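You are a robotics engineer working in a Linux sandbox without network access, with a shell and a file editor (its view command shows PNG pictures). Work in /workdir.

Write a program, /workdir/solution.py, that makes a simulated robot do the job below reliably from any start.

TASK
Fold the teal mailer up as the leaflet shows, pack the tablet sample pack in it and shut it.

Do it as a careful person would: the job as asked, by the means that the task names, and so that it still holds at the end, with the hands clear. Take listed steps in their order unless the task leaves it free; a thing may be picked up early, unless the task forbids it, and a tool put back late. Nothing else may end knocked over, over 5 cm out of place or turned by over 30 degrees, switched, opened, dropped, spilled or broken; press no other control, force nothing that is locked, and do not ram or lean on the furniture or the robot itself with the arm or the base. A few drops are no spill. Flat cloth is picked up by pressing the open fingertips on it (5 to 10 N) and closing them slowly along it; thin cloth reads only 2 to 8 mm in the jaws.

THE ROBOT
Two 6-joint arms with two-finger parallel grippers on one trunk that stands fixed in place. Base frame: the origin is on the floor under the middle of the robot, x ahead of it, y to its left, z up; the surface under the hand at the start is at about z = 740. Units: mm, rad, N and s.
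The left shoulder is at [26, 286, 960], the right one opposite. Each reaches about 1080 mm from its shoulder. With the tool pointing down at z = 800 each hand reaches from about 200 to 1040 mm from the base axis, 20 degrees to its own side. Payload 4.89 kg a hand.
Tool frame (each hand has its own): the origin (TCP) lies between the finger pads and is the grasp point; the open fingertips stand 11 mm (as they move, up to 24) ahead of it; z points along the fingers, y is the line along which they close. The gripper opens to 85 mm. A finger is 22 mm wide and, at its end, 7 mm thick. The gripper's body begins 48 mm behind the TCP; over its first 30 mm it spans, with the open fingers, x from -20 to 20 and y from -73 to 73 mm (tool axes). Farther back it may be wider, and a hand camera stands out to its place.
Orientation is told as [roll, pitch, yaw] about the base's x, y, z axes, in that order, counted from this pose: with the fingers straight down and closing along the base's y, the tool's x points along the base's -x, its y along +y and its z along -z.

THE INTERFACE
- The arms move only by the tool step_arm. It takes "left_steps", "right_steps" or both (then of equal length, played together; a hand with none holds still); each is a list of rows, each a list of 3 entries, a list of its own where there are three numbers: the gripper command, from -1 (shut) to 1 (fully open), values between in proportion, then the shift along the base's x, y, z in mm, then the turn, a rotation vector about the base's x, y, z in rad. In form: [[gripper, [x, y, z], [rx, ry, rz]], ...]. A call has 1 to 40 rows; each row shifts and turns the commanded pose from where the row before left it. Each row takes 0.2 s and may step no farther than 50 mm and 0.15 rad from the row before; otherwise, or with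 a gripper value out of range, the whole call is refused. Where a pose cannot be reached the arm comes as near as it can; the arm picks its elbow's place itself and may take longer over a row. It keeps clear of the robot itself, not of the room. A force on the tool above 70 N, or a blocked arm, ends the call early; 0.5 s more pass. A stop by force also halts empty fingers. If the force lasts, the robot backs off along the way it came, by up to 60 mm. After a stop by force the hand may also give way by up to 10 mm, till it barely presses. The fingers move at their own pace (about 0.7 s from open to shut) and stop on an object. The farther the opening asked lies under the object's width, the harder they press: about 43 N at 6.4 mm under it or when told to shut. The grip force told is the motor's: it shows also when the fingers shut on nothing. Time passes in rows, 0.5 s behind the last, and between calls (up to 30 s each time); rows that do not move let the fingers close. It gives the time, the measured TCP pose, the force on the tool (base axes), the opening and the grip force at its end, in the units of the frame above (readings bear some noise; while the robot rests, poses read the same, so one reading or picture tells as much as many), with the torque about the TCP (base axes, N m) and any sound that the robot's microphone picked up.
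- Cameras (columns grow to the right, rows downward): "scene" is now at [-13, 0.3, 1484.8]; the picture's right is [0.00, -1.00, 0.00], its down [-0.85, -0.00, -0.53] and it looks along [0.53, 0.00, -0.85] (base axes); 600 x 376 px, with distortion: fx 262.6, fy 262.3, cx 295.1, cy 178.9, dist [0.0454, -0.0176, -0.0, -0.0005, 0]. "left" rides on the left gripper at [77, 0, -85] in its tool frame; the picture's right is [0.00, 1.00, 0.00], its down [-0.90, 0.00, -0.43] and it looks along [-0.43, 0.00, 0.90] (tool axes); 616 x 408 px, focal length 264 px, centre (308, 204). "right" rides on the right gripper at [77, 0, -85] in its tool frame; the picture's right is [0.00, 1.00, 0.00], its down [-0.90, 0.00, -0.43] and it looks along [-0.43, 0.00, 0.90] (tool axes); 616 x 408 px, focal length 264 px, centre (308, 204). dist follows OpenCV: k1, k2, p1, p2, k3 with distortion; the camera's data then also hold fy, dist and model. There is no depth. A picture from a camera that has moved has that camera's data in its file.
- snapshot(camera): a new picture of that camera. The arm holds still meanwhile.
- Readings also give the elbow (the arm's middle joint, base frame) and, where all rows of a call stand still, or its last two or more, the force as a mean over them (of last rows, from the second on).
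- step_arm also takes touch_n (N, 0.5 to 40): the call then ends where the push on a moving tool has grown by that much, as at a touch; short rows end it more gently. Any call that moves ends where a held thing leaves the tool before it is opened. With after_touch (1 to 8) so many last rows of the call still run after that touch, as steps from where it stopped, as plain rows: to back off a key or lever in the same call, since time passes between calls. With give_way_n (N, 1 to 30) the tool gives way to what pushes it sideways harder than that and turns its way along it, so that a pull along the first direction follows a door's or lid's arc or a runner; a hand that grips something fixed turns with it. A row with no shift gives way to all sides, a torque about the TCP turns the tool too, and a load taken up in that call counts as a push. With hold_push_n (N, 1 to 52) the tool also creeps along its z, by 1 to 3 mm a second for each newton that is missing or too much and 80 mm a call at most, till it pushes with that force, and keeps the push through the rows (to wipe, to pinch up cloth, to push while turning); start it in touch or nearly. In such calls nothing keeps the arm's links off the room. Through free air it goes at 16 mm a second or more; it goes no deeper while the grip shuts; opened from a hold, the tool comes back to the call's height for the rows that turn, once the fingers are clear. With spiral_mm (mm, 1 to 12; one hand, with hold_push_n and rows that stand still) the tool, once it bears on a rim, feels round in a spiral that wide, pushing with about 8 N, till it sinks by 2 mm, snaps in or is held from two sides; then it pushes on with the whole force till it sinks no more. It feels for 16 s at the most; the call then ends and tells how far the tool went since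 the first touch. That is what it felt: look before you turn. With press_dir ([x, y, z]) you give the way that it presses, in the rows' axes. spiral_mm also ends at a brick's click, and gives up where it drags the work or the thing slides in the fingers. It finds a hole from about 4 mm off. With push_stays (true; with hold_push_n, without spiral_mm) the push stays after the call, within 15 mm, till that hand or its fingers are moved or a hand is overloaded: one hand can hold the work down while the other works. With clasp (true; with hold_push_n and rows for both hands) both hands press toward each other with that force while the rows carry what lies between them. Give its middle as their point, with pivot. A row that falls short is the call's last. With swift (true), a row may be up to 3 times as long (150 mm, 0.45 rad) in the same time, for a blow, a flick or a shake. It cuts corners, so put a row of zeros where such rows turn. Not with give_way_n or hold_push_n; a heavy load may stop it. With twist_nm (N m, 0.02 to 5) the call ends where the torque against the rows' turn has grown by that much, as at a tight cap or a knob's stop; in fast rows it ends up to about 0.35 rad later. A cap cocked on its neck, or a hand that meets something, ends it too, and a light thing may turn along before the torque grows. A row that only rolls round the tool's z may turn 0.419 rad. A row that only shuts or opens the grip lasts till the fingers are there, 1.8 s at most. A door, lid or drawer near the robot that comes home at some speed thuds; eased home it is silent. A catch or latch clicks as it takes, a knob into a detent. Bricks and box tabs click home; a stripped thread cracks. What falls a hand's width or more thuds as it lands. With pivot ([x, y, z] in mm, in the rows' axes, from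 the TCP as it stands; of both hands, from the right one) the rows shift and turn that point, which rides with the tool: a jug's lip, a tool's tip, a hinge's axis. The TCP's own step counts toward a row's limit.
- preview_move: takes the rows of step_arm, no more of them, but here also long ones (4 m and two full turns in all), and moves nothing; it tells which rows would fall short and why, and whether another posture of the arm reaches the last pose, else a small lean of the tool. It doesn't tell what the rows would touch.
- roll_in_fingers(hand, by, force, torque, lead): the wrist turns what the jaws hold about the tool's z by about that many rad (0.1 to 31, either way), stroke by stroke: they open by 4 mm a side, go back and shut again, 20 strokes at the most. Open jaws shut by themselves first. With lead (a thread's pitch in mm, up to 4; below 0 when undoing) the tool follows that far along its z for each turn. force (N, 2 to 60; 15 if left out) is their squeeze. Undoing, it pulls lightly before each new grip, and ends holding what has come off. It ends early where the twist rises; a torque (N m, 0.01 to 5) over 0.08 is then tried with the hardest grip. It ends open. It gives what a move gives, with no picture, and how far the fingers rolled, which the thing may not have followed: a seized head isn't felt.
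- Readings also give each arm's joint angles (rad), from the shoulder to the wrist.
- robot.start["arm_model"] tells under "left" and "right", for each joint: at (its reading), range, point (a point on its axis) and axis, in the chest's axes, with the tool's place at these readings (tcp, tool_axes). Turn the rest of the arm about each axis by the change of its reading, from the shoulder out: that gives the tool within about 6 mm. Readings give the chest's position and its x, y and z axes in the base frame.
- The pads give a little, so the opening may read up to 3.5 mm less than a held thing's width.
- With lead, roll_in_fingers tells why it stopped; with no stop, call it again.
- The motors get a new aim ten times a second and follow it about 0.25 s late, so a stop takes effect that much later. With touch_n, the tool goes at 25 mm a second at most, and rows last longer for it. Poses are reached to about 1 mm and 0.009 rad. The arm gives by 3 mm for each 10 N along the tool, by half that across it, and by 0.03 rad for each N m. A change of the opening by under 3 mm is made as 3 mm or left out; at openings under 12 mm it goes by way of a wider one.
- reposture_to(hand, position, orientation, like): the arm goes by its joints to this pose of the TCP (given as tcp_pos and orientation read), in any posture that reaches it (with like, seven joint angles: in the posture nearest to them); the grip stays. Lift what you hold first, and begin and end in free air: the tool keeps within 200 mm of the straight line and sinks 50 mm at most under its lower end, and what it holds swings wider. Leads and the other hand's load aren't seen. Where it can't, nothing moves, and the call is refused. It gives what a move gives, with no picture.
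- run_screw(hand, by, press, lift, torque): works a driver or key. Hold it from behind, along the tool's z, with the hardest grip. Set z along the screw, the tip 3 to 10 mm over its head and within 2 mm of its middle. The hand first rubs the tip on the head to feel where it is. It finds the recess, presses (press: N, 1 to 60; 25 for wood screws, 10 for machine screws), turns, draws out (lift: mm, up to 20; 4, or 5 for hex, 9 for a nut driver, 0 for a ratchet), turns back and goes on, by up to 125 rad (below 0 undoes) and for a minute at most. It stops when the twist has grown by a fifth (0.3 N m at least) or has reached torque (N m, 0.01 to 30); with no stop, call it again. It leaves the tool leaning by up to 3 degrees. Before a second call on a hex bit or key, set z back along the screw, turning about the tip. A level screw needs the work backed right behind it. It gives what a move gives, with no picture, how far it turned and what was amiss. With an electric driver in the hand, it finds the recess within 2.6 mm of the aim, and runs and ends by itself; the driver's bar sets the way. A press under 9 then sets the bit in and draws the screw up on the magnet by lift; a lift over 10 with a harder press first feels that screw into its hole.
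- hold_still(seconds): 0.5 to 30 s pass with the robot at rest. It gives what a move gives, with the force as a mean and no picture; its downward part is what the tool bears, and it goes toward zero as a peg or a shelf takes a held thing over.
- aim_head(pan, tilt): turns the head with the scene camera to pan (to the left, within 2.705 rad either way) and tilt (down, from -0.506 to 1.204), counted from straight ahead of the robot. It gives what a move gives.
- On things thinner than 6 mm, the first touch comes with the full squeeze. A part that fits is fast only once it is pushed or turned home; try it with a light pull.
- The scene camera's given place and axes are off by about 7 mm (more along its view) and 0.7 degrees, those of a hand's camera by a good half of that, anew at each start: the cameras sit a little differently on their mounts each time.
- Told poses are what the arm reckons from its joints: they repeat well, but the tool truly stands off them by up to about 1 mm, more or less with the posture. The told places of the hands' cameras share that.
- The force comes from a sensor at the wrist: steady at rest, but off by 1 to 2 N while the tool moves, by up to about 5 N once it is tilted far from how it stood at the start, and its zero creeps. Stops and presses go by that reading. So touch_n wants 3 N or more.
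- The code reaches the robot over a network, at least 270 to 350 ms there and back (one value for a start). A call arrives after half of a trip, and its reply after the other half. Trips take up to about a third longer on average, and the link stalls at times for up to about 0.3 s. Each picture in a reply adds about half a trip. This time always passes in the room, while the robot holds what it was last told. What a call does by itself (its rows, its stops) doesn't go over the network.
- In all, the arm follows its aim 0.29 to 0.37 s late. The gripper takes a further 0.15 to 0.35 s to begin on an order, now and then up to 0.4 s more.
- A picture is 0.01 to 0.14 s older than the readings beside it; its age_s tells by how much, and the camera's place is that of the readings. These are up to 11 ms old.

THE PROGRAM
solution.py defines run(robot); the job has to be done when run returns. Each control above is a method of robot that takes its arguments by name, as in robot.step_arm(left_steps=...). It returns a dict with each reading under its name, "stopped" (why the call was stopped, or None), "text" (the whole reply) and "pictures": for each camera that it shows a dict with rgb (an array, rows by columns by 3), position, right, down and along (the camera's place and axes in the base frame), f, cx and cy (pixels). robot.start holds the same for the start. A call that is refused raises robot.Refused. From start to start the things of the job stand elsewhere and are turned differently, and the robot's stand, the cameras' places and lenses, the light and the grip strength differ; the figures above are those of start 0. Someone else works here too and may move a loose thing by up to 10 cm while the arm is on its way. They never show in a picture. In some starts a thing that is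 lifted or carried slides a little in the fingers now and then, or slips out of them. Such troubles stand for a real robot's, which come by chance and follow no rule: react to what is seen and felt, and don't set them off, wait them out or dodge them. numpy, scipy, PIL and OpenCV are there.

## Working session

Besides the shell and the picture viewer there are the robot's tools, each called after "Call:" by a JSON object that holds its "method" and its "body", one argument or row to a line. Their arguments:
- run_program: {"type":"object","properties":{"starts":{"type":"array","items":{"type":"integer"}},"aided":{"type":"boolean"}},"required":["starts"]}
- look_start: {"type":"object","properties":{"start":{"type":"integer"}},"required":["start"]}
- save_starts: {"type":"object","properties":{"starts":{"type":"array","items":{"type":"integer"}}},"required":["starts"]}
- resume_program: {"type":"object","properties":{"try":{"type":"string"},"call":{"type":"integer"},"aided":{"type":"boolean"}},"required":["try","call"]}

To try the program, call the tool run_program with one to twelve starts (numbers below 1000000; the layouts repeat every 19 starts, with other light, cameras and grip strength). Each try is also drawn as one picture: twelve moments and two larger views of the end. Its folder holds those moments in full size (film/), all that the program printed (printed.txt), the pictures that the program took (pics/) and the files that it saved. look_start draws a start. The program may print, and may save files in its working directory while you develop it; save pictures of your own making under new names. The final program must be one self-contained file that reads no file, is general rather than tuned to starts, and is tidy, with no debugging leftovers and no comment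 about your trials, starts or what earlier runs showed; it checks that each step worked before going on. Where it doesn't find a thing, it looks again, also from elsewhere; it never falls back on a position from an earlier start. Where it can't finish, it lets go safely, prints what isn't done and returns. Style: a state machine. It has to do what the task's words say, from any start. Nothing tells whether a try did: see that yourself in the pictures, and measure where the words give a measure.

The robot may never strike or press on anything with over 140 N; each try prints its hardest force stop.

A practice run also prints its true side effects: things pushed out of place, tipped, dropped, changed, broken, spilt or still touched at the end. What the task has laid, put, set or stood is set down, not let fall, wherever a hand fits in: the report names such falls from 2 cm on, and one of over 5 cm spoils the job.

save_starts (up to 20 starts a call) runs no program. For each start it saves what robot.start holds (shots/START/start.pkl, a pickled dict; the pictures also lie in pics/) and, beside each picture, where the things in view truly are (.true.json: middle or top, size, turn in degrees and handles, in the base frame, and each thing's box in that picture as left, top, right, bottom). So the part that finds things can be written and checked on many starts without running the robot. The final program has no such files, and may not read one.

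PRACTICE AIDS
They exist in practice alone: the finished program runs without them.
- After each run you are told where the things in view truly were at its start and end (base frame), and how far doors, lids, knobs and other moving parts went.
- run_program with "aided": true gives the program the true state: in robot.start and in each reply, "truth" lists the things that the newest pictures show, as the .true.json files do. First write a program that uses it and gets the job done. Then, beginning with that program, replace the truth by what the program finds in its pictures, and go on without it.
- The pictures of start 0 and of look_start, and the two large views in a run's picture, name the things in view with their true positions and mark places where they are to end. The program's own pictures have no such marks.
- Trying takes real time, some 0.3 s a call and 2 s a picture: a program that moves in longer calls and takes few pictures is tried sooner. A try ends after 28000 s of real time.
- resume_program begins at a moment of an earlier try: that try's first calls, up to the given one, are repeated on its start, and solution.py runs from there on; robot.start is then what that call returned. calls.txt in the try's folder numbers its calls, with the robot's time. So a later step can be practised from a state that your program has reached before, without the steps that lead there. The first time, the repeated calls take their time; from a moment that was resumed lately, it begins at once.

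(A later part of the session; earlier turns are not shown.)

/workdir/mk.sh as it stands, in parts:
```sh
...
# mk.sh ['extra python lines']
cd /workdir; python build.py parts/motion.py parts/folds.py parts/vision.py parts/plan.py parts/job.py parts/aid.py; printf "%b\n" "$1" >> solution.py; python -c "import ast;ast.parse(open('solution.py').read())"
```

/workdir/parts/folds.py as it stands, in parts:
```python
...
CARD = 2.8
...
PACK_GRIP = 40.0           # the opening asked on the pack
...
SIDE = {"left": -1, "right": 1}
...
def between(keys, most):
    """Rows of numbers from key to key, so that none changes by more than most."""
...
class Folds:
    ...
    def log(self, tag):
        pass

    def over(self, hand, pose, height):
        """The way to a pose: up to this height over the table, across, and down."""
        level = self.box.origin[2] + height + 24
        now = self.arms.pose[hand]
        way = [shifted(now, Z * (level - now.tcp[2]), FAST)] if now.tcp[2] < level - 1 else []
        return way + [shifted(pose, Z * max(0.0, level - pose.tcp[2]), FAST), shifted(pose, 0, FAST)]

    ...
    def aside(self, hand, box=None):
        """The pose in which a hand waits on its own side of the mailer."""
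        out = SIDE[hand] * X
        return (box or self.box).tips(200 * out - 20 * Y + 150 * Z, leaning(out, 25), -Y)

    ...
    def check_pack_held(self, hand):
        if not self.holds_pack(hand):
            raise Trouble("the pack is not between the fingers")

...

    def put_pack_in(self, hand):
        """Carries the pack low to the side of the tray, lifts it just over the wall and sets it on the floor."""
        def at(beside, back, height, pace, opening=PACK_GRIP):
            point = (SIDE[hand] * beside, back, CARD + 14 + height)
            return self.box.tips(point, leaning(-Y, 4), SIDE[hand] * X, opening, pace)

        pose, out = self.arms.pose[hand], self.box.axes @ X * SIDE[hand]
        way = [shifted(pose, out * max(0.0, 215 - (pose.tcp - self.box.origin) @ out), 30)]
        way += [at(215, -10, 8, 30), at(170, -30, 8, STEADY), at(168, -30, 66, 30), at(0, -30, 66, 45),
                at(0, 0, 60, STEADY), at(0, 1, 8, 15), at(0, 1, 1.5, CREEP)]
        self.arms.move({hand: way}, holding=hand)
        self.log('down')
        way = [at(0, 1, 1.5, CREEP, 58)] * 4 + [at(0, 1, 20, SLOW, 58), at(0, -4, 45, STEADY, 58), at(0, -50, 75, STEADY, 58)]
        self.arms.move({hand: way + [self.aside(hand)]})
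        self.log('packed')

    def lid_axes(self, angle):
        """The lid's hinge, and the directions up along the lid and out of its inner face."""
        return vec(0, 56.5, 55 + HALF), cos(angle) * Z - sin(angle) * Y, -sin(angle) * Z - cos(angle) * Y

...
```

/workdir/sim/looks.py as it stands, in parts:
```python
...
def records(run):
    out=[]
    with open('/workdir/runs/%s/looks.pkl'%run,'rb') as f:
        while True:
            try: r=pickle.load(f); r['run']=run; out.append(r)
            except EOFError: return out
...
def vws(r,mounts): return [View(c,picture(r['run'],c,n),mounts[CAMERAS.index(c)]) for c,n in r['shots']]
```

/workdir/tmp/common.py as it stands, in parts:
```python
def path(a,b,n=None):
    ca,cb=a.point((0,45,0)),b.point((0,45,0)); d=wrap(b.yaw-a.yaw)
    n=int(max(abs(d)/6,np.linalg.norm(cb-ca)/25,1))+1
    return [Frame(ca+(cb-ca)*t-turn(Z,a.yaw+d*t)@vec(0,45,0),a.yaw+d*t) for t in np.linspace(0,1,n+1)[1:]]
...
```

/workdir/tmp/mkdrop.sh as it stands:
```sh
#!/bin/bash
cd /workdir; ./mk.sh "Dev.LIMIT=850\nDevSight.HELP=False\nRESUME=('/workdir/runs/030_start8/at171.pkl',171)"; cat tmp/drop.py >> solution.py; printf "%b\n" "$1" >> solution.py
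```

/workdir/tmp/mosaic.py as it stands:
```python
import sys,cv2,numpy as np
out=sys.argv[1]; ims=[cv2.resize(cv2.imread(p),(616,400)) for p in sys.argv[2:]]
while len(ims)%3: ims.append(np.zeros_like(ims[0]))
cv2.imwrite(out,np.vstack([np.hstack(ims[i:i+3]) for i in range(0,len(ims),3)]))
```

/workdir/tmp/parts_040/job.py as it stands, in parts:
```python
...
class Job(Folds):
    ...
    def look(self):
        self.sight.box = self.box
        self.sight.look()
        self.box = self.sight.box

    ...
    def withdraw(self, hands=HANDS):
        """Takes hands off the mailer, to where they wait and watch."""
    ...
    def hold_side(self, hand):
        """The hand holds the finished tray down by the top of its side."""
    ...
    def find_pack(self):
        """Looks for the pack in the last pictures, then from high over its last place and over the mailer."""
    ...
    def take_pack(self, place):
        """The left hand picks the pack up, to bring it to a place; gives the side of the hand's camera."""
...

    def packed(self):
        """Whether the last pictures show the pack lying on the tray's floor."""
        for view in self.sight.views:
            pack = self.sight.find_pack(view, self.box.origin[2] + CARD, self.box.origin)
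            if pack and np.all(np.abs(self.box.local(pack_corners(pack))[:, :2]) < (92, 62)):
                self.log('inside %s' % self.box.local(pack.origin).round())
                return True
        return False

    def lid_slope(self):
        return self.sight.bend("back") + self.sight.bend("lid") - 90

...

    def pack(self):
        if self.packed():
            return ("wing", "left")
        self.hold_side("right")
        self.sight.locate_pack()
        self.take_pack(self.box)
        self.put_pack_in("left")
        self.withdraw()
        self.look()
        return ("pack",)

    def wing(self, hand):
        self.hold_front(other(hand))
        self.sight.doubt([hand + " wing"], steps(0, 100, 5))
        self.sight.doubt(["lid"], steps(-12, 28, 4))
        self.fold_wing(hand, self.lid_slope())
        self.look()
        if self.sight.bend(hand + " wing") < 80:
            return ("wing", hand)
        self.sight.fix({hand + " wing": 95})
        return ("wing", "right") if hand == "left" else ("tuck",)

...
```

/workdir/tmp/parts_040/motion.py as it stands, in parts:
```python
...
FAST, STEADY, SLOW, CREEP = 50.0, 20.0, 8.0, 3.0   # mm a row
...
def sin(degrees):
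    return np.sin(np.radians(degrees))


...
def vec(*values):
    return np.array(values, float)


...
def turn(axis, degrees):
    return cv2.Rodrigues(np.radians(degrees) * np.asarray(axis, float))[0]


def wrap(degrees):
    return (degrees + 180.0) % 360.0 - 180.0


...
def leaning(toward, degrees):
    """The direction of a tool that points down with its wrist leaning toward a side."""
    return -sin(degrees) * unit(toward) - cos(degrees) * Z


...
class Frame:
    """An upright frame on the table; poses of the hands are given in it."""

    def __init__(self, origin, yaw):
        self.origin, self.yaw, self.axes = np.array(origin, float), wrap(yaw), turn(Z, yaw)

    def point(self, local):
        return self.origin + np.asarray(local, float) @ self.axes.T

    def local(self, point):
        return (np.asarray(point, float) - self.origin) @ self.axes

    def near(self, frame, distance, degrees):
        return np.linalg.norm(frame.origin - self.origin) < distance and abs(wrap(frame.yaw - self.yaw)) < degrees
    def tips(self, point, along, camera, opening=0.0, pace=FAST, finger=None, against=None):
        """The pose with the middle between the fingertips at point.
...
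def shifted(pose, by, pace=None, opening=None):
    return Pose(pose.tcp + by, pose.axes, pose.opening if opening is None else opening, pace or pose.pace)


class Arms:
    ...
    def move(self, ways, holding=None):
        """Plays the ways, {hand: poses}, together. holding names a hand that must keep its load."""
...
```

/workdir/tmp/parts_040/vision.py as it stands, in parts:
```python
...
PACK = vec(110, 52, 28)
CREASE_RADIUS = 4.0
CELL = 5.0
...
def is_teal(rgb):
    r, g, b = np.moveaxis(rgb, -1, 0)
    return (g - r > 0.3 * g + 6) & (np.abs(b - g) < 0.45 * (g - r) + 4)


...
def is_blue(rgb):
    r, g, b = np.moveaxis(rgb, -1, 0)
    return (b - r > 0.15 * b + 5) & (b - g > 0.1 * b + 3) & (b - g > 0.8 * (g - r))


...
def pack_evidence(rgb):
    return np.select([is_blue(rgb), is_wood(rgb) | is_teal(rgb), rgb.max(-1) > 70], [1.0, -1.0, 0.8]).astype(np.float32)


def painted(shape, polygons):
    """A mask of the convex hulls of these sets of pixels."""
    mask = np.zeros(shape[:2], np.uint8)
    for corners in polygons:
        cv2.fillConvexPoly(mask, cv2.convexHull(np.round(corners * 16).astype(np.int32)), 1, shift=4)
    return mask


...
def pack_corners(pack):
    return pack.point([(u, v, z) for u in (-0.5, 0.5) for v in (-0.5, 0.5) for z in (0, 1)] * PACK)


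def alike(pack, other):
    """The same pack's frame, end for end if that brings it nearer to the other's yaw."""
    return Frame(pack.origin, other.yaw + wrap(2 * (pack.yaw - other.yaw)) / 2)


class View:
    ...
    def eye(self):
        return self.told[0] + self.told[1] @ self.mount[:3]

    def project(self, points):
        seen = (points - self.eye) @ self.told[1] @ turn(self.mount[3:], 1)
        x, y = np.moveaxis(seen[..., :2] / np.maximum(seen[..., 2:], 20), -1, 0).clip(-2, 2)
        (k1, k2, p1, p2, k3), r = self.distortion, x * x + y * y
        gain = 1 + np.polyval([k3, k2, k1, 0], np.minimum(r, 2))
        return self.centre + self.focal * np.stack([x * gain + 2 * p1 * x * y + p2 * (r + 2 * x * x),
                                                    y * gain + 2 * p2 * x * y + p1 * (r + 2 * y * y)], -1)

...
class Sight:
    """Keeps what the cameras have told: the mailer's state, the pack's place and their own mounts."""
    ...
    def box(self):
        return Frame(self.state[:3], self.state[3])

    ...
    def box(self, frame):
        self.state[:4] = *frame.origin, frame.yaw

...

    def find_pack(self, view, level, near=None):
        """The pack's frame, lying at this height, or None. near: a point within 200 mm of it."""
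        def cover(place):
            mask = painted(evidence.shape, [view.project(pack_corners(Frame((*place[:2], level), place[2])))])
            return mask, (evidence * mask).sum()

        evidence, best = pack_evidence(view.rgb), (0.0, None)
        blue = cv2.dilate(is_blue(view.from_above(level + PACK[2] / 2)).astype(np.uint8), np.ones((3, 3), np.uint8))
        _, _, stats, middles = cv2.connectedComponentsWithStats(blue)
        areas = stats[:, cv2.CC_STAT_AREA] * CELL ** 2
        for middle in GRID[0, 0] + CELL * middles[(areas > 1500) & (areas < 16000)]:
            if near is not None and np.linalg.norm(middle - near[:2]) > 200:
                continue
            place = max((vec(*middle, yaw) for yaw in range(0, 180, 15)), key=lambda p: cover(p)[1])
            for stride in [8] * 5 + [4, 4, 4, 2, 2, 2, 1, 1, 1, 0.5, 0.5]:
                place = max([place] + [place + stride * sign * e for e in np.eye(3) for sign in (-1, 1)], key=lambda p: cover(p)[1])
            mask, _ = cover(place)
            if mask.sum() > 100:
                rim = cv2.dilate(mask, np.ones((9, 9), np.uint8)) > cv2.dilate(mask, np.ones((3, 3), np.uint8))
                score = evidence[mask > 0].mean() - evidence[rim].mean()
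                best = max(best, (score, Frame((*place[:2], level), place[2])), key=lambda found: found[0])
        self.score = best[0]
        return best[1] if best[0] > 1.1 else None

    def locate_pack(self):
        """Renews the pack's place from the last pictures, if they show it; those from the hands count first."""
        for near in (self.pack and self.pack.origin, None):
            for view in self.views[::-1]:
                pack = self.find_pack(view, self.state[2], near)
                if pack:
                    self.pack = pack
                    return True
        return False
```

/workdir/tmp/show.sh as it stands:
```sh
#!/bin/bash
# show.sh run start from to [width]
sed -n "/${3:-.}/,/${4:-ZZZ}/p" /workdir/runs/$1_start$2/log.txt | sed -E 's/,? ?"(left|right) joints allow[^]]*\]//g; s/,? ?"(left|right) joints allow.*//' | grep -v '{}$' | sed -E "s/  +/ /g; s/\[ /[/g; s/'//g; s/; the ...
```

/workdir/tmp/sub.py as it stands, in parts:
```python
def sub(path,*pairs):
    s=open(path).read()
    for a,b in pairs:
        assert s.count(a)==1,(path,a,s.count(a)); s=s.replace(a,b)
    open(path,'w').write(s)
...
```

View /workdir/tmp/a.png

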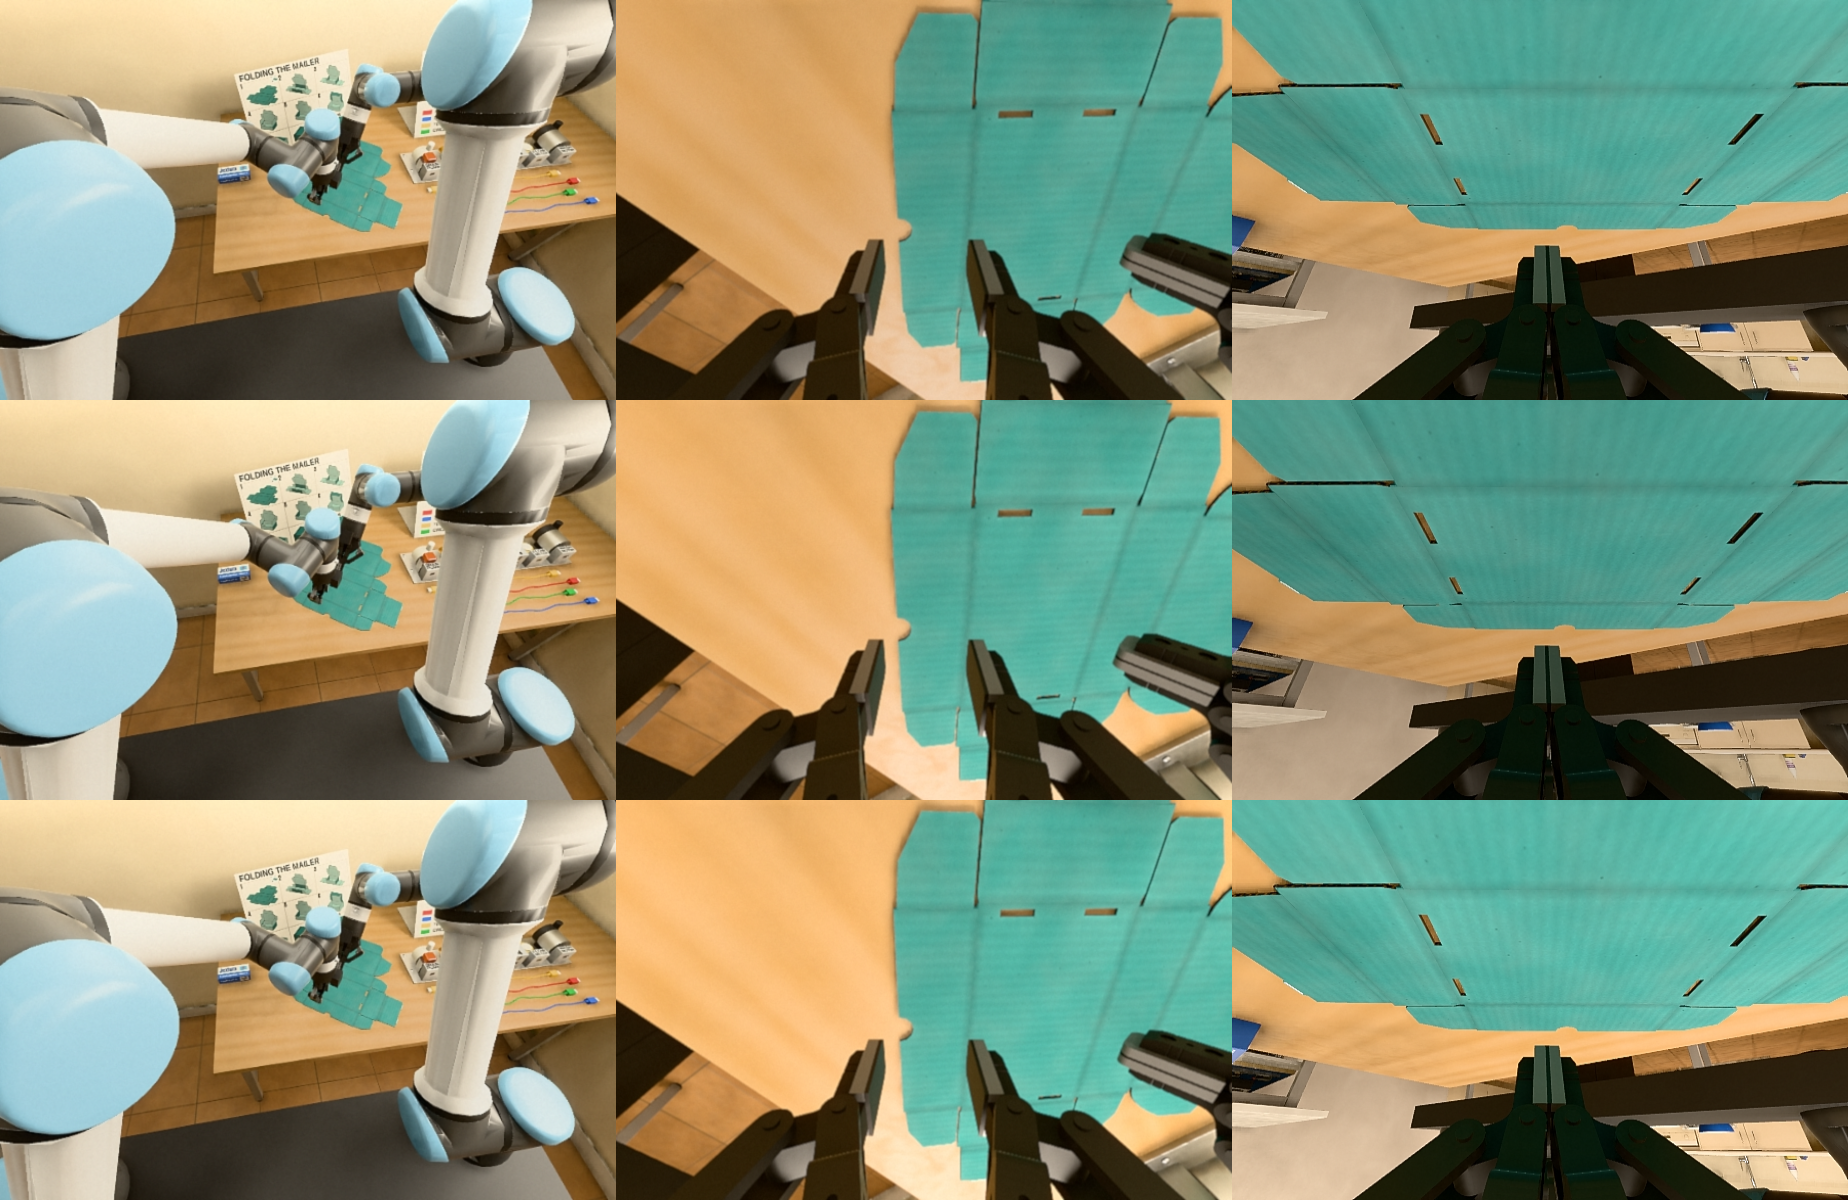

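```bash
cd /workdir; L=""; for r in 044 045 046; do for c in scene left right; do L="$L $(ls runs/${r}_start8/pics/*_$c.png | tail -1)"; done; done; python tmp/mosaic.py tmp/b.png $L; echo $L; head -3 runs/045_start8/calls.txt;  ls runs/045_start8/pics | head -20
```

```text
runs/044_start8/pics/229_scene.png runs/044_start8/pics/230_left.png runs/044_start8/pics/231_right.png runs/045_start8/pics/230_scene.png runs/045_start8/pics/231_left.png runs/045_start8/pics/232_right.png runs/046_start8/pics/230_scene.png runs/046_start8/pics/231_left.png runs/046_start8/pics/232_right.png
1 1.3 s step_arm
2 1.6 s snapshot
3 7.2 s step_arm
209_right.json
209_right.png
210_scene.json
210_scene.png
211_left.json
211_left.png
212_right.json
212_right.png
216_scene.json
216_scene.png
217_left.json
217_left.png
218_right.json
218_right.png
221_scene.json
221_scene.png
222_left.json
222_left.png
230_scene.json
230_scene.png
```

View /workdir/tmp/b.png

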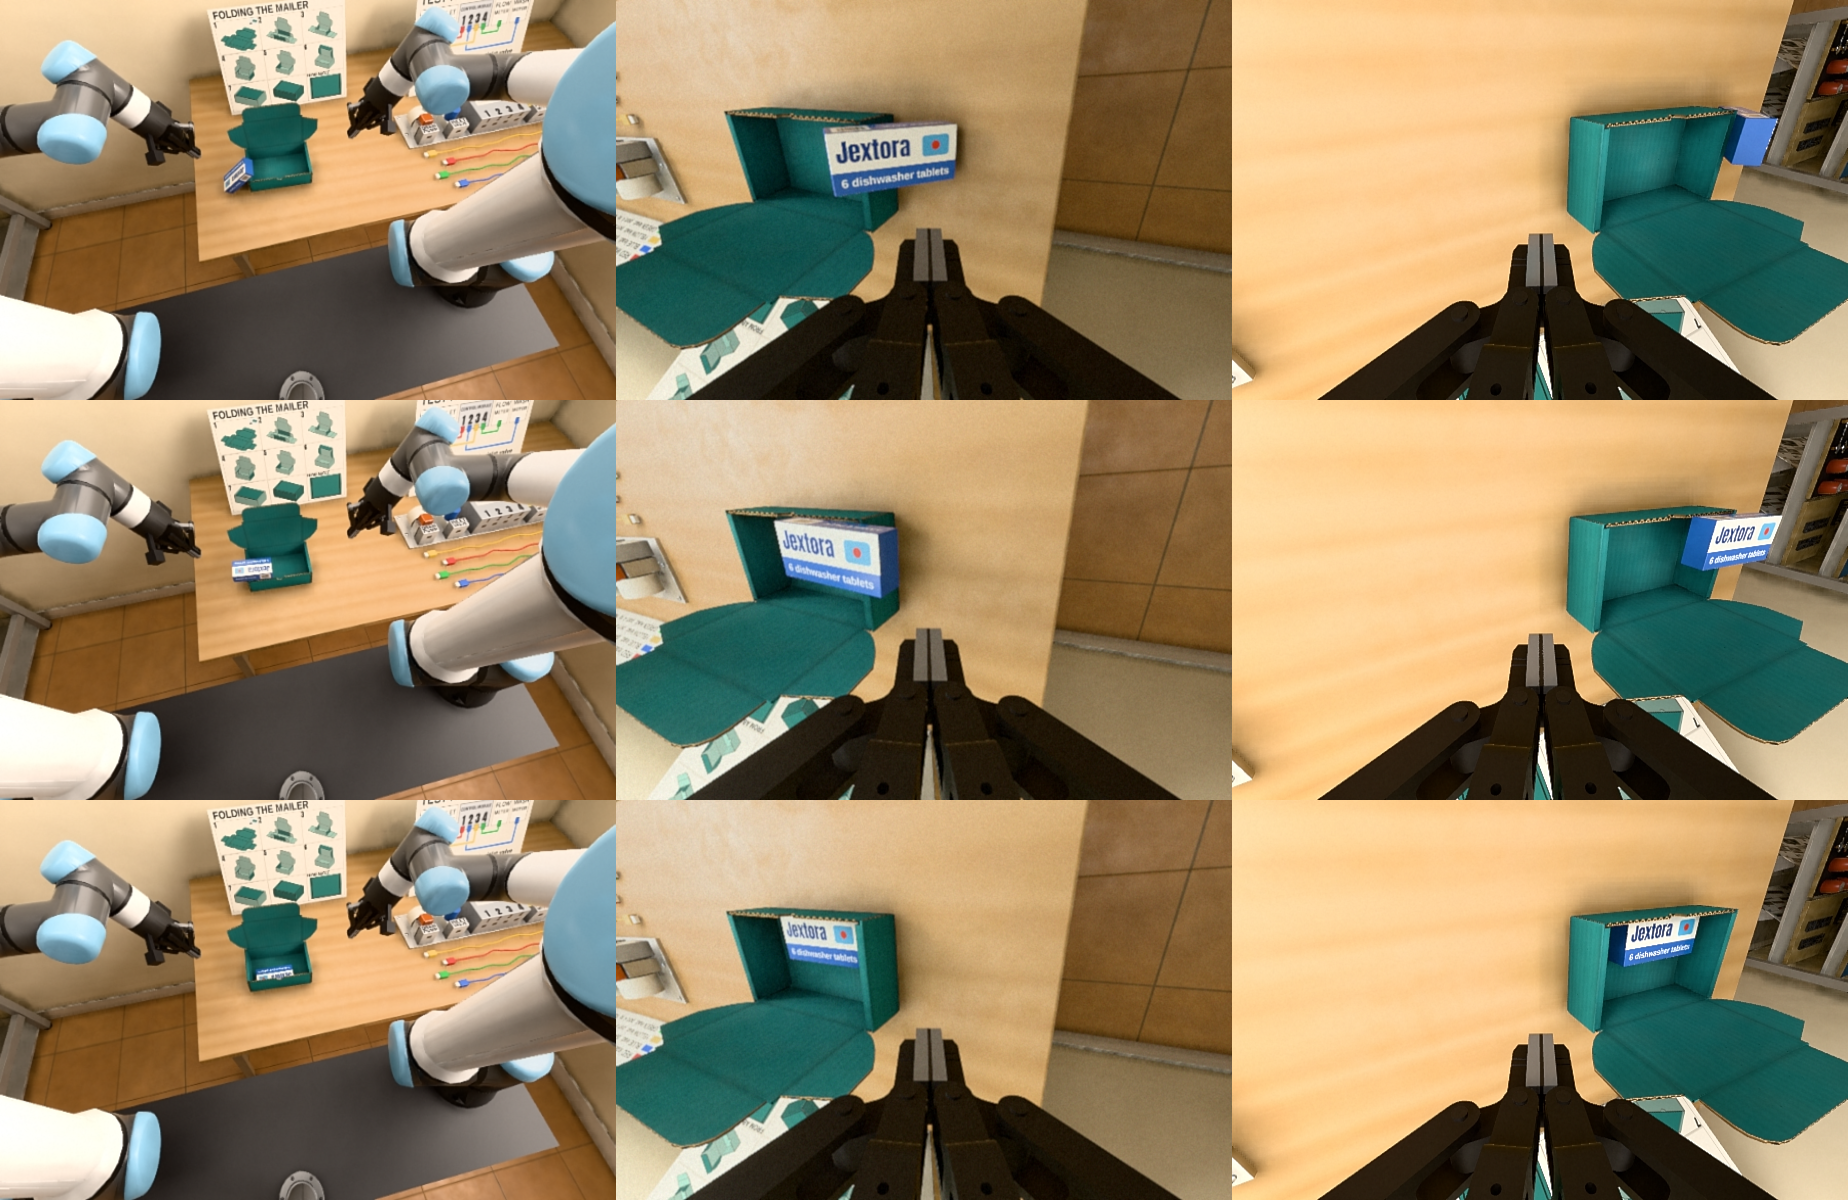

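```bash
cd /workdir; tmp/show.sh 028 12 '=pack' '=wing' 150 | head -30; cat sim/vdev.py | head -30; for r in 044 045; do grep -c snapshot runs/${r}_start8/calls.txt; done; python - <<'E'
import sys; sys.path.insert(0,'sim')
from looks import *
for run in ('044_start8','045_start8'):
    print([(r['kind'],r['shots']) for r in records(run)])
E
```

```text
363.2 =pack #147 l[0,0,17] w3 r[0,0,0] w0 [1 -1 2] 0 0 F=90 B=90 Lfe=90 Lo=90 Lt=93 Li=86 Rfe=90 Ro=90 Rt=93 Ri=86
 see 1 [0.7 -1.6] 0.1 298 9 Lt 86/93 Rt 86/93 Ri 94/86
 pack True 1.78 [1.3 0.5 14.1] -1.0
 pack True 1.67 [1. 0.2 14.1] 1.0
389.7 picked l[0,0,-1] w52 r[2,-3,20] w0 [1 -2 1] 0 0 F=90 B=90 Lo=90 Lt=93 Li=86 Ro=90 Rt=93 Ri=86
 #158 392.3 {stopped: stopped in row 6 (left hand): the held thing left the tool, stopped in row 6 (left hand): the held thing left the tool; the comm
392.3 TROUBLE stopped in row 6 (left hand): the held thing left the tool l[-1,0,1] w41 r[2,-1,2] w0 [0 -2 1] 0 0 F=90 B=90 Lo=90 Lt=93 Li=86 Ro=90 Rt=
 see 1 [0.1 -1.3] -0.2 662 42 Lt 86/93 Li 94/86 Rt 86/93 Ri 94/87
402.2 =pack #165 l[-1,1,1] w0 r[0,0,0] w0 [0 -1 1] 0 0 F=90 B=90 Lo=90 Lt=93 Li=86 Ro=90 Rt=93 Ri=87
 see 1 [0.5 -1.9] 0.0 294 10 Lt 86/93 Li 94/86 Rt 86/93 Ri 94/87
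 pack True 1.57 [1.5 0.9 14.1] -0.5
 pack True 1.67 [2.1 0.4 14.1] -0.5
422.7 picked l[0,0,-1] w52 r[2,-4,25] w0 [0 -2 1] 0 0 F=90 B=90 Lo=90 Lt=93 Li=86 Ro=90 Rt=93 Ri=87
 #175 426.8 {stopped: stopped in row 13 (left hand): the held thing left the tool, stopped in row 13 (left hand): the held thing left the tool; the co
426.8 TROUBLE stopped in row 13 (left hand): the held thing left the tool l[0,0,0] w40 r[1,0,4] w0 [-1 -1 1] 0 0 F=90 B=90 Lo=90 Lt=93 Li=86 Ro=90 Rt=
 see 1 [-0.2 -1. ] -0.2 640 45 Lt 86/93 Li 94/86 Rt 86/93 Ri 94/87
436.8 =pack #182 l[-1,1,1] w0 r[0,0,0] w0 [0 -1 1] 0 0 F=90 B=90 Lbe=90 Lo=90 Lt=93 Li=86 Ro=90 Rt=93 Ri=87
 see 1 [0.1 -1.7] 0.1 279 15 Lt 86/93 Li 94/86 Rt 86/93 Ri 94/87
 pack True 1.72 [1.1 2.2 14.1] -1.0
 pack True 1.64 [2. 0.4 14.1] 0.5
457.3 picked l[0,1,-1] w52 r[3,-5,26] w0 [0 -2 1] 0 0 F=90 B=90 Lo=90 Lt=93 Li=86 Ro=90 Rt=93 Ri=87
462.5 down l[0,-1,1] w52 r[3,-3,25] w0 [0 -2 1] 0 0 F=90 B=89 lid=-4 Lo=90 Lt=93 Li=86 Ro=90 Rt=93 Ri=87
468.5 packed l[0,0,1] w0 r[3,-2,25] w0 [0 -1 1] 0 0 F=90 B=89 Lo=90 Lt=93 Li=86 Ro=90 Rt=93 Ri=87
 see 1 [0.4 -1.7] -0.1 646 41 Lt 86/93 Li 94/86 Rt 86/93 Ri 94/87
472.3 =pack #197 l[-1,1,0] w0 r[0,0,0] w0 [0 -2 1] 0 0 F=90 B=89 Lbe=90 Lo=90 Lt=93 Li=86 Rbe=90 Ro=90 Rt=93 Ri=87
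472.3 inside [-1. 2. 3.] l[-1,1,0] w0 r[0,0,0] w0 [0 -2 1] 0 0 F=90 B=89 Lbe=90 Lo=90 Lt=93 Li=86 Rbe=90 Ro=90 Rt=93 Ri=87
472.3 =wing left #197 l[-1,1,0] w0 r[0,0,0] w0 [0 -2 1] 0 0 F=90 B=89 Lbe=90 Lo=90 Lt=93 Li=86 Rbe=90 Ro=90 Rt=93 Ri=87
import sys,pickle,time; sys.path[:0]=['/workdir/parts']
from vision import *
np.set_printoptions(precision=1,suppress=True,linewidth=200)
M=Model(); CAMS=('left','right','scene')
TN={'front':'front wall','back':'back wall','tuck':'tuck flap','lid':'lid'}
for h in HANDS:
    for a,b in(('front ear',)*2,('back ear',)*2,('wing','lid wing'),('outer','outer wall'),('top','wall top'),('inner','inner wall')): TN[h+' '+a]=h+' '+b
def rd(f): return pickle.load(open('/workdir/runs/'+f+'.pkl','rb'))
def true_state(*rs):
    T={t['name']:t for r in rs for t in r['truth']}; m=T['teal mailer']
    return vec(*m['centre'][:2],740,m['yaw'],*[T.get('teal mailer '+TN[n],{}).get('now',np.nan) for n in M.names[1:]])
def views(rs,mounts): return [View(c,p,mounts[CAMS.index(c)]) for r in rs for c,p in r['pictures'].items()]
W0=np.diag(vec(4,4,4,.4,.4,.4,4,4,4,.4,.4,.4,7,7,10,.7,.7,.7)**-2)
def draw(st,v,k=2,reach=2):
    im=cv2.resize(v.rgb[:,:,::-1].astype('u1'),None,fx=k,fy=k,interpolation=cv2.INTER_CUBIC); e=match_edges(M,st,v,reach); P=v.project(M.edge_points(st)[e.index])
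    for p,t,f,m in zip(P,e.target,e.found,e.missing):
        cv2.circle(im,tuple(((p+.5)*k).astype(int).tolist()),2,(0,255,255) if f else (0,0,255) if m else (255,0,255),-1)
    return im
def mosaic(ims,n=2,name='/workdir/tmp/a.png'):
    H=max(i.shape[0] for i in ims); W=max(i.shape[1] for i in ims); ims=[np.pad(i,((0,H-i.shape[0]),(0,W-i.shape[1]),(0,0))) for i in ims]; ims+=[ims[0]*0]*(-len(ims)%n)
    cv2.imwrite(name,np.vstack([np.hstack(ims[i:i+n]) for i in range(0,len(ims),n)]))
89
89
[('look', [('scene', 172), ('left', 173), ('right', 174)]), ('look', [('scene', 178), ('left', 179), ('right', 180)]), ('pack', [('scene', 178), ('left', 179), ('right', 180)]), ('pack', [('scene', 183), ('left', 184)]), ('look', [('scene', 192), ('left', 193), ('right', 194)])]
[('look', [('scene', 172), ('left', 173), ('right', 174)]), ('look', [('scene', 178), ('left', 179), ('right', 180)]), ('pack', [('scene', 178), ('left', 179), ('right', 180)]), ('pack', [('scene', 183), ('left', 184)]), ('look', [('scene', 192), ('left', 193), ('right', 194)])]
```

```bash
cd /workdir; python - <<'E'
import sys; sys.path.insert(0,'tmp')
from sub import *
sub('parts/motion.py',
('''    """An upright frame on the table; poses of the hands are given in it."""

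    def __init__(self, origin, yaw):
        self.origin, self.yaw, self.axes = np.array(origin, float), wrap(yaw), turn(Z, yaw)
''','''    """The frame of a thing on the table; poses of the hands are given in it."""

    def __init__(self, origin, yaw, pitch=0.0):
        self.origin, self.yaw, self.pitch = np.array(origin, float), wrap(yaw), pitch
        self.axes = turn(Z, yaw) @ turn(Y, pitch)
'''))
sub('parts/vision.py',
('''def alike(pack, other):''','''def climb(score, values):
    """The values near these at which a score is highest."""
    for stride in [8] * 5 + [4, 4, 4, 2, 2, 2, 1, 1, 1, 0.5, 0.5]:
        values = max([values] + [values + stride * sign * e for e in np.eye(len(values)) for sign in (-1, 1)], key=score)
    return values


def alike(pack, other):'''),
('''            for stride in [8] * 5 + [4, 4, 4, 2, 2, 2, 1, 1, 1, 0.5, 0.5]:
                place = max([place] + [place + stride * sign * e for e in np.eye(3) for sign in (-1, 1)], key=lambda p: cover(p)[1])
            mask, _ = cover(place)
''','''            place = climb(lambda p: cover(p)[1], place)
            mask, _ = cover(place)
'''),
('''    def locate_pack(self):''','''    def pack_at_tray(self):
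        """The pack's frame if the last pictures show it in the tray, on its rim or leaning on its wall, else None."""
        def frame(place):
            return Frame(self.box.point(place[:3]), self.box.yaw + place[3], place[4])

        def covered(place, images):
            corners = pack_corners(frame(place))
            return np.array([image[painted(image.shape, [view.project(corners)]) > 0].sum() for view, image in zip(self.views, images)])

        def score(place):
            return (covered(place, evidence) / size).sum()

        evidence = [np.where(is_teal(view.rgb), -0.3, pack_evidence(view.rgb)) for view in self.views]
        size = covered(vec(*RESTS[0]), [np.ones(image.shape) for image in evidence]) + 100
        place = max((climb(score, climb(score, vec(*rest))) for rest in RESTS), key=score)
        self.score = score(place), (covered(place, [is_blue(view.rgb) for view in self.views]) / size).sum(), place
        return frame(place)

    def locate_pack(self):'''),
('''CREASE_RADIUS = 4.0''','''RESTS = [(0, 0, 3, 0, 0), (-45, -25, 32, 0, 35), (-75, -25, 58, 0, 0), (-110, -25, 40, 0, -45)]   # x, y, z, yaw, pitch of the pack
CREASE_RADIUS = 4.0'''))
E
cat > sim/tray.py <<'E'
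from looks import *
import glob,os
runs=sys.argv[1:] or sorted(os.path.basename(d) for p in ('029','030','04[4-9]','05?') for d in glob.glob('/workdir/runs/%s_*'%p) if os.path.exists(d+'/looks.pkl'))
def pm(run):
    calls=[int(l.split()[0]) for l in open('/workdir/runs/%s/calls.txt'%run) if 'snapshot' in l]
    pics=sorted(p[:-4] for p in glob.glob('/workdir/runs/%s/pics/*.png'%run) if '/000_' not in p)
    return dict(zip(calls[::-1],pics[::-1]))
import looks; looks.picmap=functools.cache(pm)
def one(run):
    R=[r for r in records(run) if r['kind']=='look']; out=[]
    for r,n in zip(R,R[1:]+[None]):
        if not(r['tag']=='=pack' or n and n['tag']=='=pack'): continue
        s=Sight(None); s.mounts[:]=r['mounts']; s.state=r['after']; s.views=vws(r,s.mounts); t0=time.process_time()
        p=s.pack_at_tray(); t=r['truth'].get('tablet sample pack')
        if t and np.linalg.norm(s.box.local(t['centre']))>230 and not p: continue
        out.append('%s %d %s %.2f %.2f %s | true %s %.1fs'%(run,r['shots'][0][1],bool(p),*s.score[:2],np.append(s.box.local(p.point((0,0,14))),s.score[2][3:]) if p else '',t and np.append(s.box.local(t['centre']),[wrap(2*(t['yaw']-s.box.yaw))/2,t['tilt']]),time.process_time()-t0))
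    return out
from multiprocessing import Pool
for o in Pool(os.cpu_count()).imap(one,runs):
    for l in o: print(l)
E
cd sim; OMP_NUM_THREADS=1 python tray.py | sed -E 's/ +/ /g'
```

```text
029_start1 161 True 0.44 0.00 [-188.8 -21.3 22.7 -2. -29. ] | true [-191. 161.7 14. 4.5 0. ] 1.5s
029_start1 167 True -0.47 0.00 [-43.8 -28.8 47.6 24.5 46.5] | true [-190.8 161.1 14. 4.8 0. ] 1.5s
029_start1 178 True 1.62 0.71 [ 0.9 0. 19. -0.5 -0.5] | true [ 0. 0.7 17. -0.6 0. ] 1.4s
029_start10 181 True 0.59 0.00 [-136.4 52. 56.5 0. -27. ] | true [-236.2 143.5 14. 1.8 0. ] 0.9s
029_start10 187 True -0.41 0.01 [-49. -30.5 67.4 24. 45. ] | true [-233.1 144.9 14. 1.8 0. ] 1.2s
029_start10 198 True 1.77 1.01 [ 0.2 2. 16.5 -1. 1. ] | true [-1.3 -0. 17. -0. 0. ] 0.9s
029_start12 167 True -0.32 0.00 [-12.2 -37.5 70.5 0. -38.5] | true [-203.3 242.5 14. 9.1 0. ] 0.9s
029_start12 173 True -0.12 0.00 [-42.6 -25. 20.1 28. 49.5] | true [-202.4 243.6 14. 9.1 0. ] 0.8s
029_start12 184 True 1.87 1.05 [ 0.1 0. 19. 0.5 0.5] | true [-0.8 -0.9 17. 0.1 0. ] 0.8s
029_start9 158 True 0.75 0.00 [-169.1 5.8 59.9 13. -45. ] | true [-193.7 164.4 14. 3.2 0. ] 1.5s
029_start9 164 True -0.43 0.00 [-47.1 -29.4 41.2 20. 49. ] | true [-190.6 165.9 14. 3. 0. ] 1.4s
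029_start9 175 True 1.84 0.95 [ 2.5 0.5 17. 0. 2. ] | true [ 0.8 -0.8 17. 0.1 0. ] 1.4s
030_start11 179 True 0.58 0.00 [-172.6 -14.4 69.1 8. -44. ] | true [-194.3 165.4 14. 2.1 0. ] 0.8s
030_start11 185 True -0.48 0.00 [ -2.4 12.4 -42.8 -3. -37. ] | true [-193.1 167.5 14. 2.1 0. ] 0.8s
030_start11 201 True -0.55 0.00 [-48.6 -14.2 4.5 16. 47.5] | true [-130.1 177.8 14. 0.4 0. ] 1.2s
030_start11 206 True -0.49 0.00 [-44.1 -26.4 45. 16. 41.5] | true [-129.5 178.3 14. 0.3 0. ] 1.2s
030_start11 222 True -0.48 0.00 [-36.9 -14.3 -16.6 43.5 53. ] | true [-212.9 161.2 14. 1.3 0. ] 1.4s
030_start11 227 True -0.50 0.00 [-43.8 -26.4 43.2 16. 43. ] | true [-212.3 161.7 14. 1.3 0. ] 1.3s
030_start11 238 True 1.62 0.80 [-2. 1. 17. -1. 0.] | true [-0.6 -0.9 17. 0.5 0. ] 1.3s
030_start13 167 True 0.65 0.00 [-161.3 16.8 67.2 8. -37. ] | true [-177.8 177. 14. -7.2 0. ] 1.4s
030_start13 173 True -0.46 0.00 [-43.7 -25.7 42.5 25. 47. ] | true [-177.5 178.8 14. -7.3 0. ] 1.3s
030_start13 184 True 1.88 1.05 [ 1. -0. 19. -0.5 0. ] | true [ 0.5 0. 17. -0.1 0. ] 1.4s
030_start14 161 True -0.24 0.00 [ -4.1 -28.9 83.9 0.5 45. ] | true [-181.6 171.5 14. -4. 0. ] 1.4s
030_start14 167 True -0.42 0.00 [-57.1 -26.6 20.8 24. 51. ] | true [-181. 171.5 14. -3.6 0. ] 1.4s
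030_start14 181 True 1.75 0.88 [ 1.7 0. 18. 0. 1. ] | true [ 0.2 -0.9 17. -0.6 0. ] 1.2s
030_start15 169 True 0.49 0.00 [-137.8 43.6 52.2 3.5 -29. ] | true None 1.3s
030_start15 175 True -0.48 0.00 [-44.8 -23.6 47.2 24. 43. ] | true [-218.2 157.3 14. 9.4 0. ] 1.4s
030_start15 186 True 1.71 0.65 [ 2.5 0. 17. 1. 2. ] | true [-0.4 -0.8 17. 0.5 0. ] 1.4s
030_start17 169 True 0.80 0.00 [-131.7 8.9 105.6 3.5 -44. ] | true None 1.2s
030_start17 175 True -0.42 0.00 [-42.5 -18.1 72.4 15. 42. ] | true [-180. 173.4 14. 5.1 0. ] 1.3s
030_start17 186 True 1.85 1.02 [-0.2 0. 18. 0. -1. ] | true [-0.5 -1.7 17. 0.1 0. ] 1.5s
030_start2 162 True 0.63 0.00 [-161.2 8.6 74.6 -4. -41. ] | true None 1.4s
030_start2 168 True -0.22 0.00 [-52.3 -24.7 18.1 28.5 52. ] | true [-212.1 157.1 14. 2.8 0. ] 1.4s
030_start2 179 True 1.76 1.06 [ 1.5 -1. 16.5 0. 0. ] | true [ 0.4 -1.8 17. -0.2 0. ] 1.4s
030_start3 179 True -0.25 0.00 [ 0.1 -35.9 47.2 18.5 43.5] | true [-253.2 181. 14. -6.7 0. ] 1.6s
030_start3 185 True -0.10 0.00 [-36.7 -22.3 26.4 27. 48. ] | true [-250.9 180.3 14. -6.6 0. ] 1.5s
030_start3 196 True 1.84 1.14 [ 1.5 0. 18. 0.5 2. ] | true [ 0.2 -0.9 17. -0.5 0. ] 1.5s
030_start4 161 True 0.57 0.00 [-165.6 17.5 60.2 7.5 -33. ] | true [-180.8 -182.5 14. -37.1 0. ] 1.4s
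030_start4 167 True -0.45 0.00 [-42.8 -23.4 34.2 16. 43. ] | true [-180.2 -182.7 14. -37. 0. ] 1.3s
030_start4 178 True 1.87 1.03 [-0.7 0. 22.9 1.5 5.5] | true [ 0.5 0.7 17. 0.2 0. ] 1.3s
030_start5 168 True 0.70 0.00 [-132.8 30.3 70.7 2. -29. ] | true None 1.5s
030_start5 174 True -0.39 0.00 [-53.4 -37.2 65.8 16.5 45.5] | true [-221.5 191.1 14. -5.6 0. ] 1.4s
030_start5 185 True 1.89 1.09 [ 1.1 -1. 17. 1. 0.5] | true [-0.1 -1. 17. -0.5 0. ] 1.4s
030_start6 161 True 0.42 0.00 [-80.3 81.6 72.6 -1. -13.5] | true None 1.5s
030_start6 167 True -0.49 0.00 [-47.2 -30.1 45. 16.5 47. ] | true [-238.1 163. 14. 2.6 0. ] 1.3s
030_start6 178 True 1.75 0.87 [ 4. 1. 19. 0. 0.] | true [ 1.3 0.6 17. -0.2 0. ] 1.5s
030_start7 207 True 0.73 0.00 [-141.5 8. 88.5 3.5 -35. ] | true [-173. 183.6 14. -3.9 0. ] 1.4s
030_start7 213 True -0.46 0.00 [-50.5 -22.1 43.5 28.5 47. ] | true [-170.8 184.8 14. -4. 0. ] 1.1s
030_start7 224 True 1.64 0.82 [ 0.7 -0. 17. 0. 1. ] | true [-0.5 -2.2 17. 0.2 0. ] 1.5s
030_start8 169 True 0.57 0.00 [-162.3 5.9 59.9 -8. -45. ] | true [-195.8 151.5 14. -0.8 0. ] 1.5s
030_start8 175 True -0.22 0.00 [-51.6 -21.8 17.5 29. 50. ] | true [-194.8 153.2 14. -1. 0. ] 1.5s
030_start8 186 True 1.76 0.89 [ 1.7 -0. 17.5 0. 1. ] | true [ 0.9 -0.3 17. 0.2 0. ] 1.5s
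044_start8 172 True 0.54 0.00 [-167.8 17.9 42.4 -8. -45. ] | true [-196.1 151.8 14. -0.8 0. ] 1.5s
044_start8 178 True -0.23 0.00 [-51.9 -19.3 15.1 34. 52. ] | true [-195.5 153.2 14. -0.9 0. ] 1.5s
044_start8 192 True 2.57 1.36 [-120.4 -28.6 53.4 -2. -48. ] | true [-120.1 -29.4 50. -0. 47. ] 1.5s
045_start8 172 True 0.66 0.00 [-165.1 3.3 68.7 -15.5 -37. ] | true [-195.9 151.7 14. -0.9 0. ] 1.5s
045_start8 178 True -0.24 0.00 [-43.1 -21.7 25.9 26. 45. ] | true [-195.2 153. 14. -0.9 0. ] 1.5s
045_start8 192 True 3.36 1.73 [-76. -29.5 74. -1.5 4. ] | true [-74.7 -30.2 72. -1.1 1. ] 1.5s
046_start8 172 True 0.66 0.00 [-165.1 3.3 68.7 -15.5 -37. ] | true [-195.9 151.7 14. -0.9 0. ] 1.5s
046_start8 178 True -0.23 0.00 [-52.5 -20.3 20.1 32.5 49.5] | true [-194.6 153.4 14. -0.9 0. ] 1.5s
046_start8 192 True 1.52 0.94 [-14. -27.5 17. -1. 0. ] | true [-14. -28.3 17. 1. 0. ] 1.5s
```

```bash
cd /workdir; python - <<'E'
import sys; sys.path.insert(0,'tmp')
from sub import *
sub('parts/vision.py',
('''        self.score = score(place), (covered(place, [is_blue(view.rgb) for view in self.views]) / size).sum(), place
        return frame(place)
''','''        blue = (covered(place, [is_blue(view.rgb) for view in self.views]) / size).sum()
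        self.score = score(place), blue, place
        on_table = place[2] < 12 and abs(place[0]) > 100
        return frame(place) if score(place) > 1 and blue > 0.25 and not on_table else None
'''),
('''RESTS = [(0, 0, 3, 0, 0), (-45, -25, 32, 0, 35), (-75, -25, 58, 0, 0), (-110, -25, 40, 0, -45)]   # x, y, z, yaw, pitch of the pack
''','''# How the pack may come to rest at the tray, in the mailer's frame: x, y, z, yaw and pitch.
RESTS = [(0, 0, 3, 0, 0), (-55, -25, 35, 0, 35), (-75, -25, 58, 0, 0), (-110, -25, 40, 0, -45), (-170, -25, 0, 0, 0)]
'''))
between('parts/folds.py','    def put_pack_in(self, hand):','    def lid_axes','''    def pack_over(self, hand, beside, back, height, pace, opening=PACK_GRIP, lean=0.0):
        """The pose of a hand that holds the pack so high over the tray's floor, clear of the lid."""
        point, along = (SIDE[hand] * beside, back, CARD + 14 + height), turn(Y, SIDE[hand] * lean) @ leaning(-Y, 4)
        return self.box.tips(point, along, SIDE[hand] * X, opening, pace)

    def lower_pack(self, hand, way, beside=0.0, lean=0.0):
        """Goes on from a way that ends just over the walls, and sets the pack on the tray's floor."""
        def at(back, height, pace, opening=PACK_GRIP):
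            return self.pack_over(hand, beside, back, height, pace, opening, lean)

        self.arms.move({hand: way + [at(-30, 66, 45), at(0, 60, STEADY), at(1, 8, 15), at(1, 1.5, CREEP)]}, holding=hand)
        self.log('down')
        way = [at(1, 1.5, CREEP, 58)] * 4 + [at(1, 20, SLOW, 58), at(-4, 45, STEADY, 58), at(-50, 75, STEADY, 58)]
        self.arms.move({hand: way + [self.aside(hand)]})
        self.log('packed')

    def put_pack_in(self, hand):
        """Carries the pack low to the side of the tray, and only there lifts it over the wall."""
        pose, out = self.arms.pose[hand], self.box.axes @ X * SIDE[hand]
        way = [shifted(pose, out * max(0.0, 215 - (pose.tcp - self.box.origin) @ out), 30)]
        way += [self.pack_over(hand, *key) for key in ((215, -10, 8, 30), (170, -30, 8, STEADY), (168, -30, 66, 30))]
        self.lower_pack(hand, way)

    def retrieve_pack(self, pack):
        """The left hand takes the pack by its part above the tray's walls, levels it and sets it in."""
        def grip(opening, back, pace):
            along = turn(Y, -lean) @ -Z
            return pack.tips(vec(off_middle, 0, 14) - back * along, along, -X, opening, pace)

        lean, lack = max(pack.pitch, 0), 66 - self.box.local(pack.point(14 * Z))[2]
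        off_middle = -np.sign(pack.pitch) * np.clip(lack / max(abs(sin(pack.pitch)), 0.1), 0, 42)
        self.arms.move({"left": self.over("left", grip(72, 45, FAST), 110) + [grip(72, 0, SLOW)] + [grip(PACK_GRIP, 0, SLOW)] * 4})
        self.log('retrieved')
        self.check_pack_held("left")
        beside = -self.box.local(pack.point((off_middle, 0, 14)))[0]
        self.lower_pack("left", [self.pack_over("left", beside, -30, 70, SLOW, lean=lean)], -off_middle / 2, lean)

''')
between('parts/job.py','    def packed(self):','    def lid_slope','')
between('parts/job.py','    def pack(self):','    def wing(','''    def pack(self):
        pack = self.sight.pack_at_tray()
        self.log('at tray %s' % (self.sight.score,))
        if pack and np.all(np.abs(self.box.local(pack_corners(pack))) < (94, 64, 64)):
            return ("wing", "left")
        self.hold_side("right")
        if pack:
            self.retrieve_pack(pack)
        else:
            self.sight.locate_pack()
            self.take_pack(self.box)
            self.put_pack_in("left")
        self.withdraw()
        self.look()
        return ("pack",)

''')
sub('parts/vision.py',('''    def find_pack(self, view, level, near=None):
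        """The pack's frame, lying at this height, or None. near: a point within 200 mm of it."""''','''    def find_pack(self, view, near):
        """The frame of the pack as it lies on the table, or None. near: a point within 200 mm of it, if one is known."""'''),
('''        evidence, best = pack_evidence(view.rgb), (0.0, None)''','''        level, evidence, best = self.state[2], pack_evidence(view.rgb), (0.0, None)'''),
('self.find_pack(view, self.state[2], near)','self.find_pack(view, near)'))
E
tmp/mkdrop.sh "Drop.AT=[(115,-30,66)]\nDrop.GO_ON=True\nDev.STOP='=wing'"
```

```text
(no output)
```

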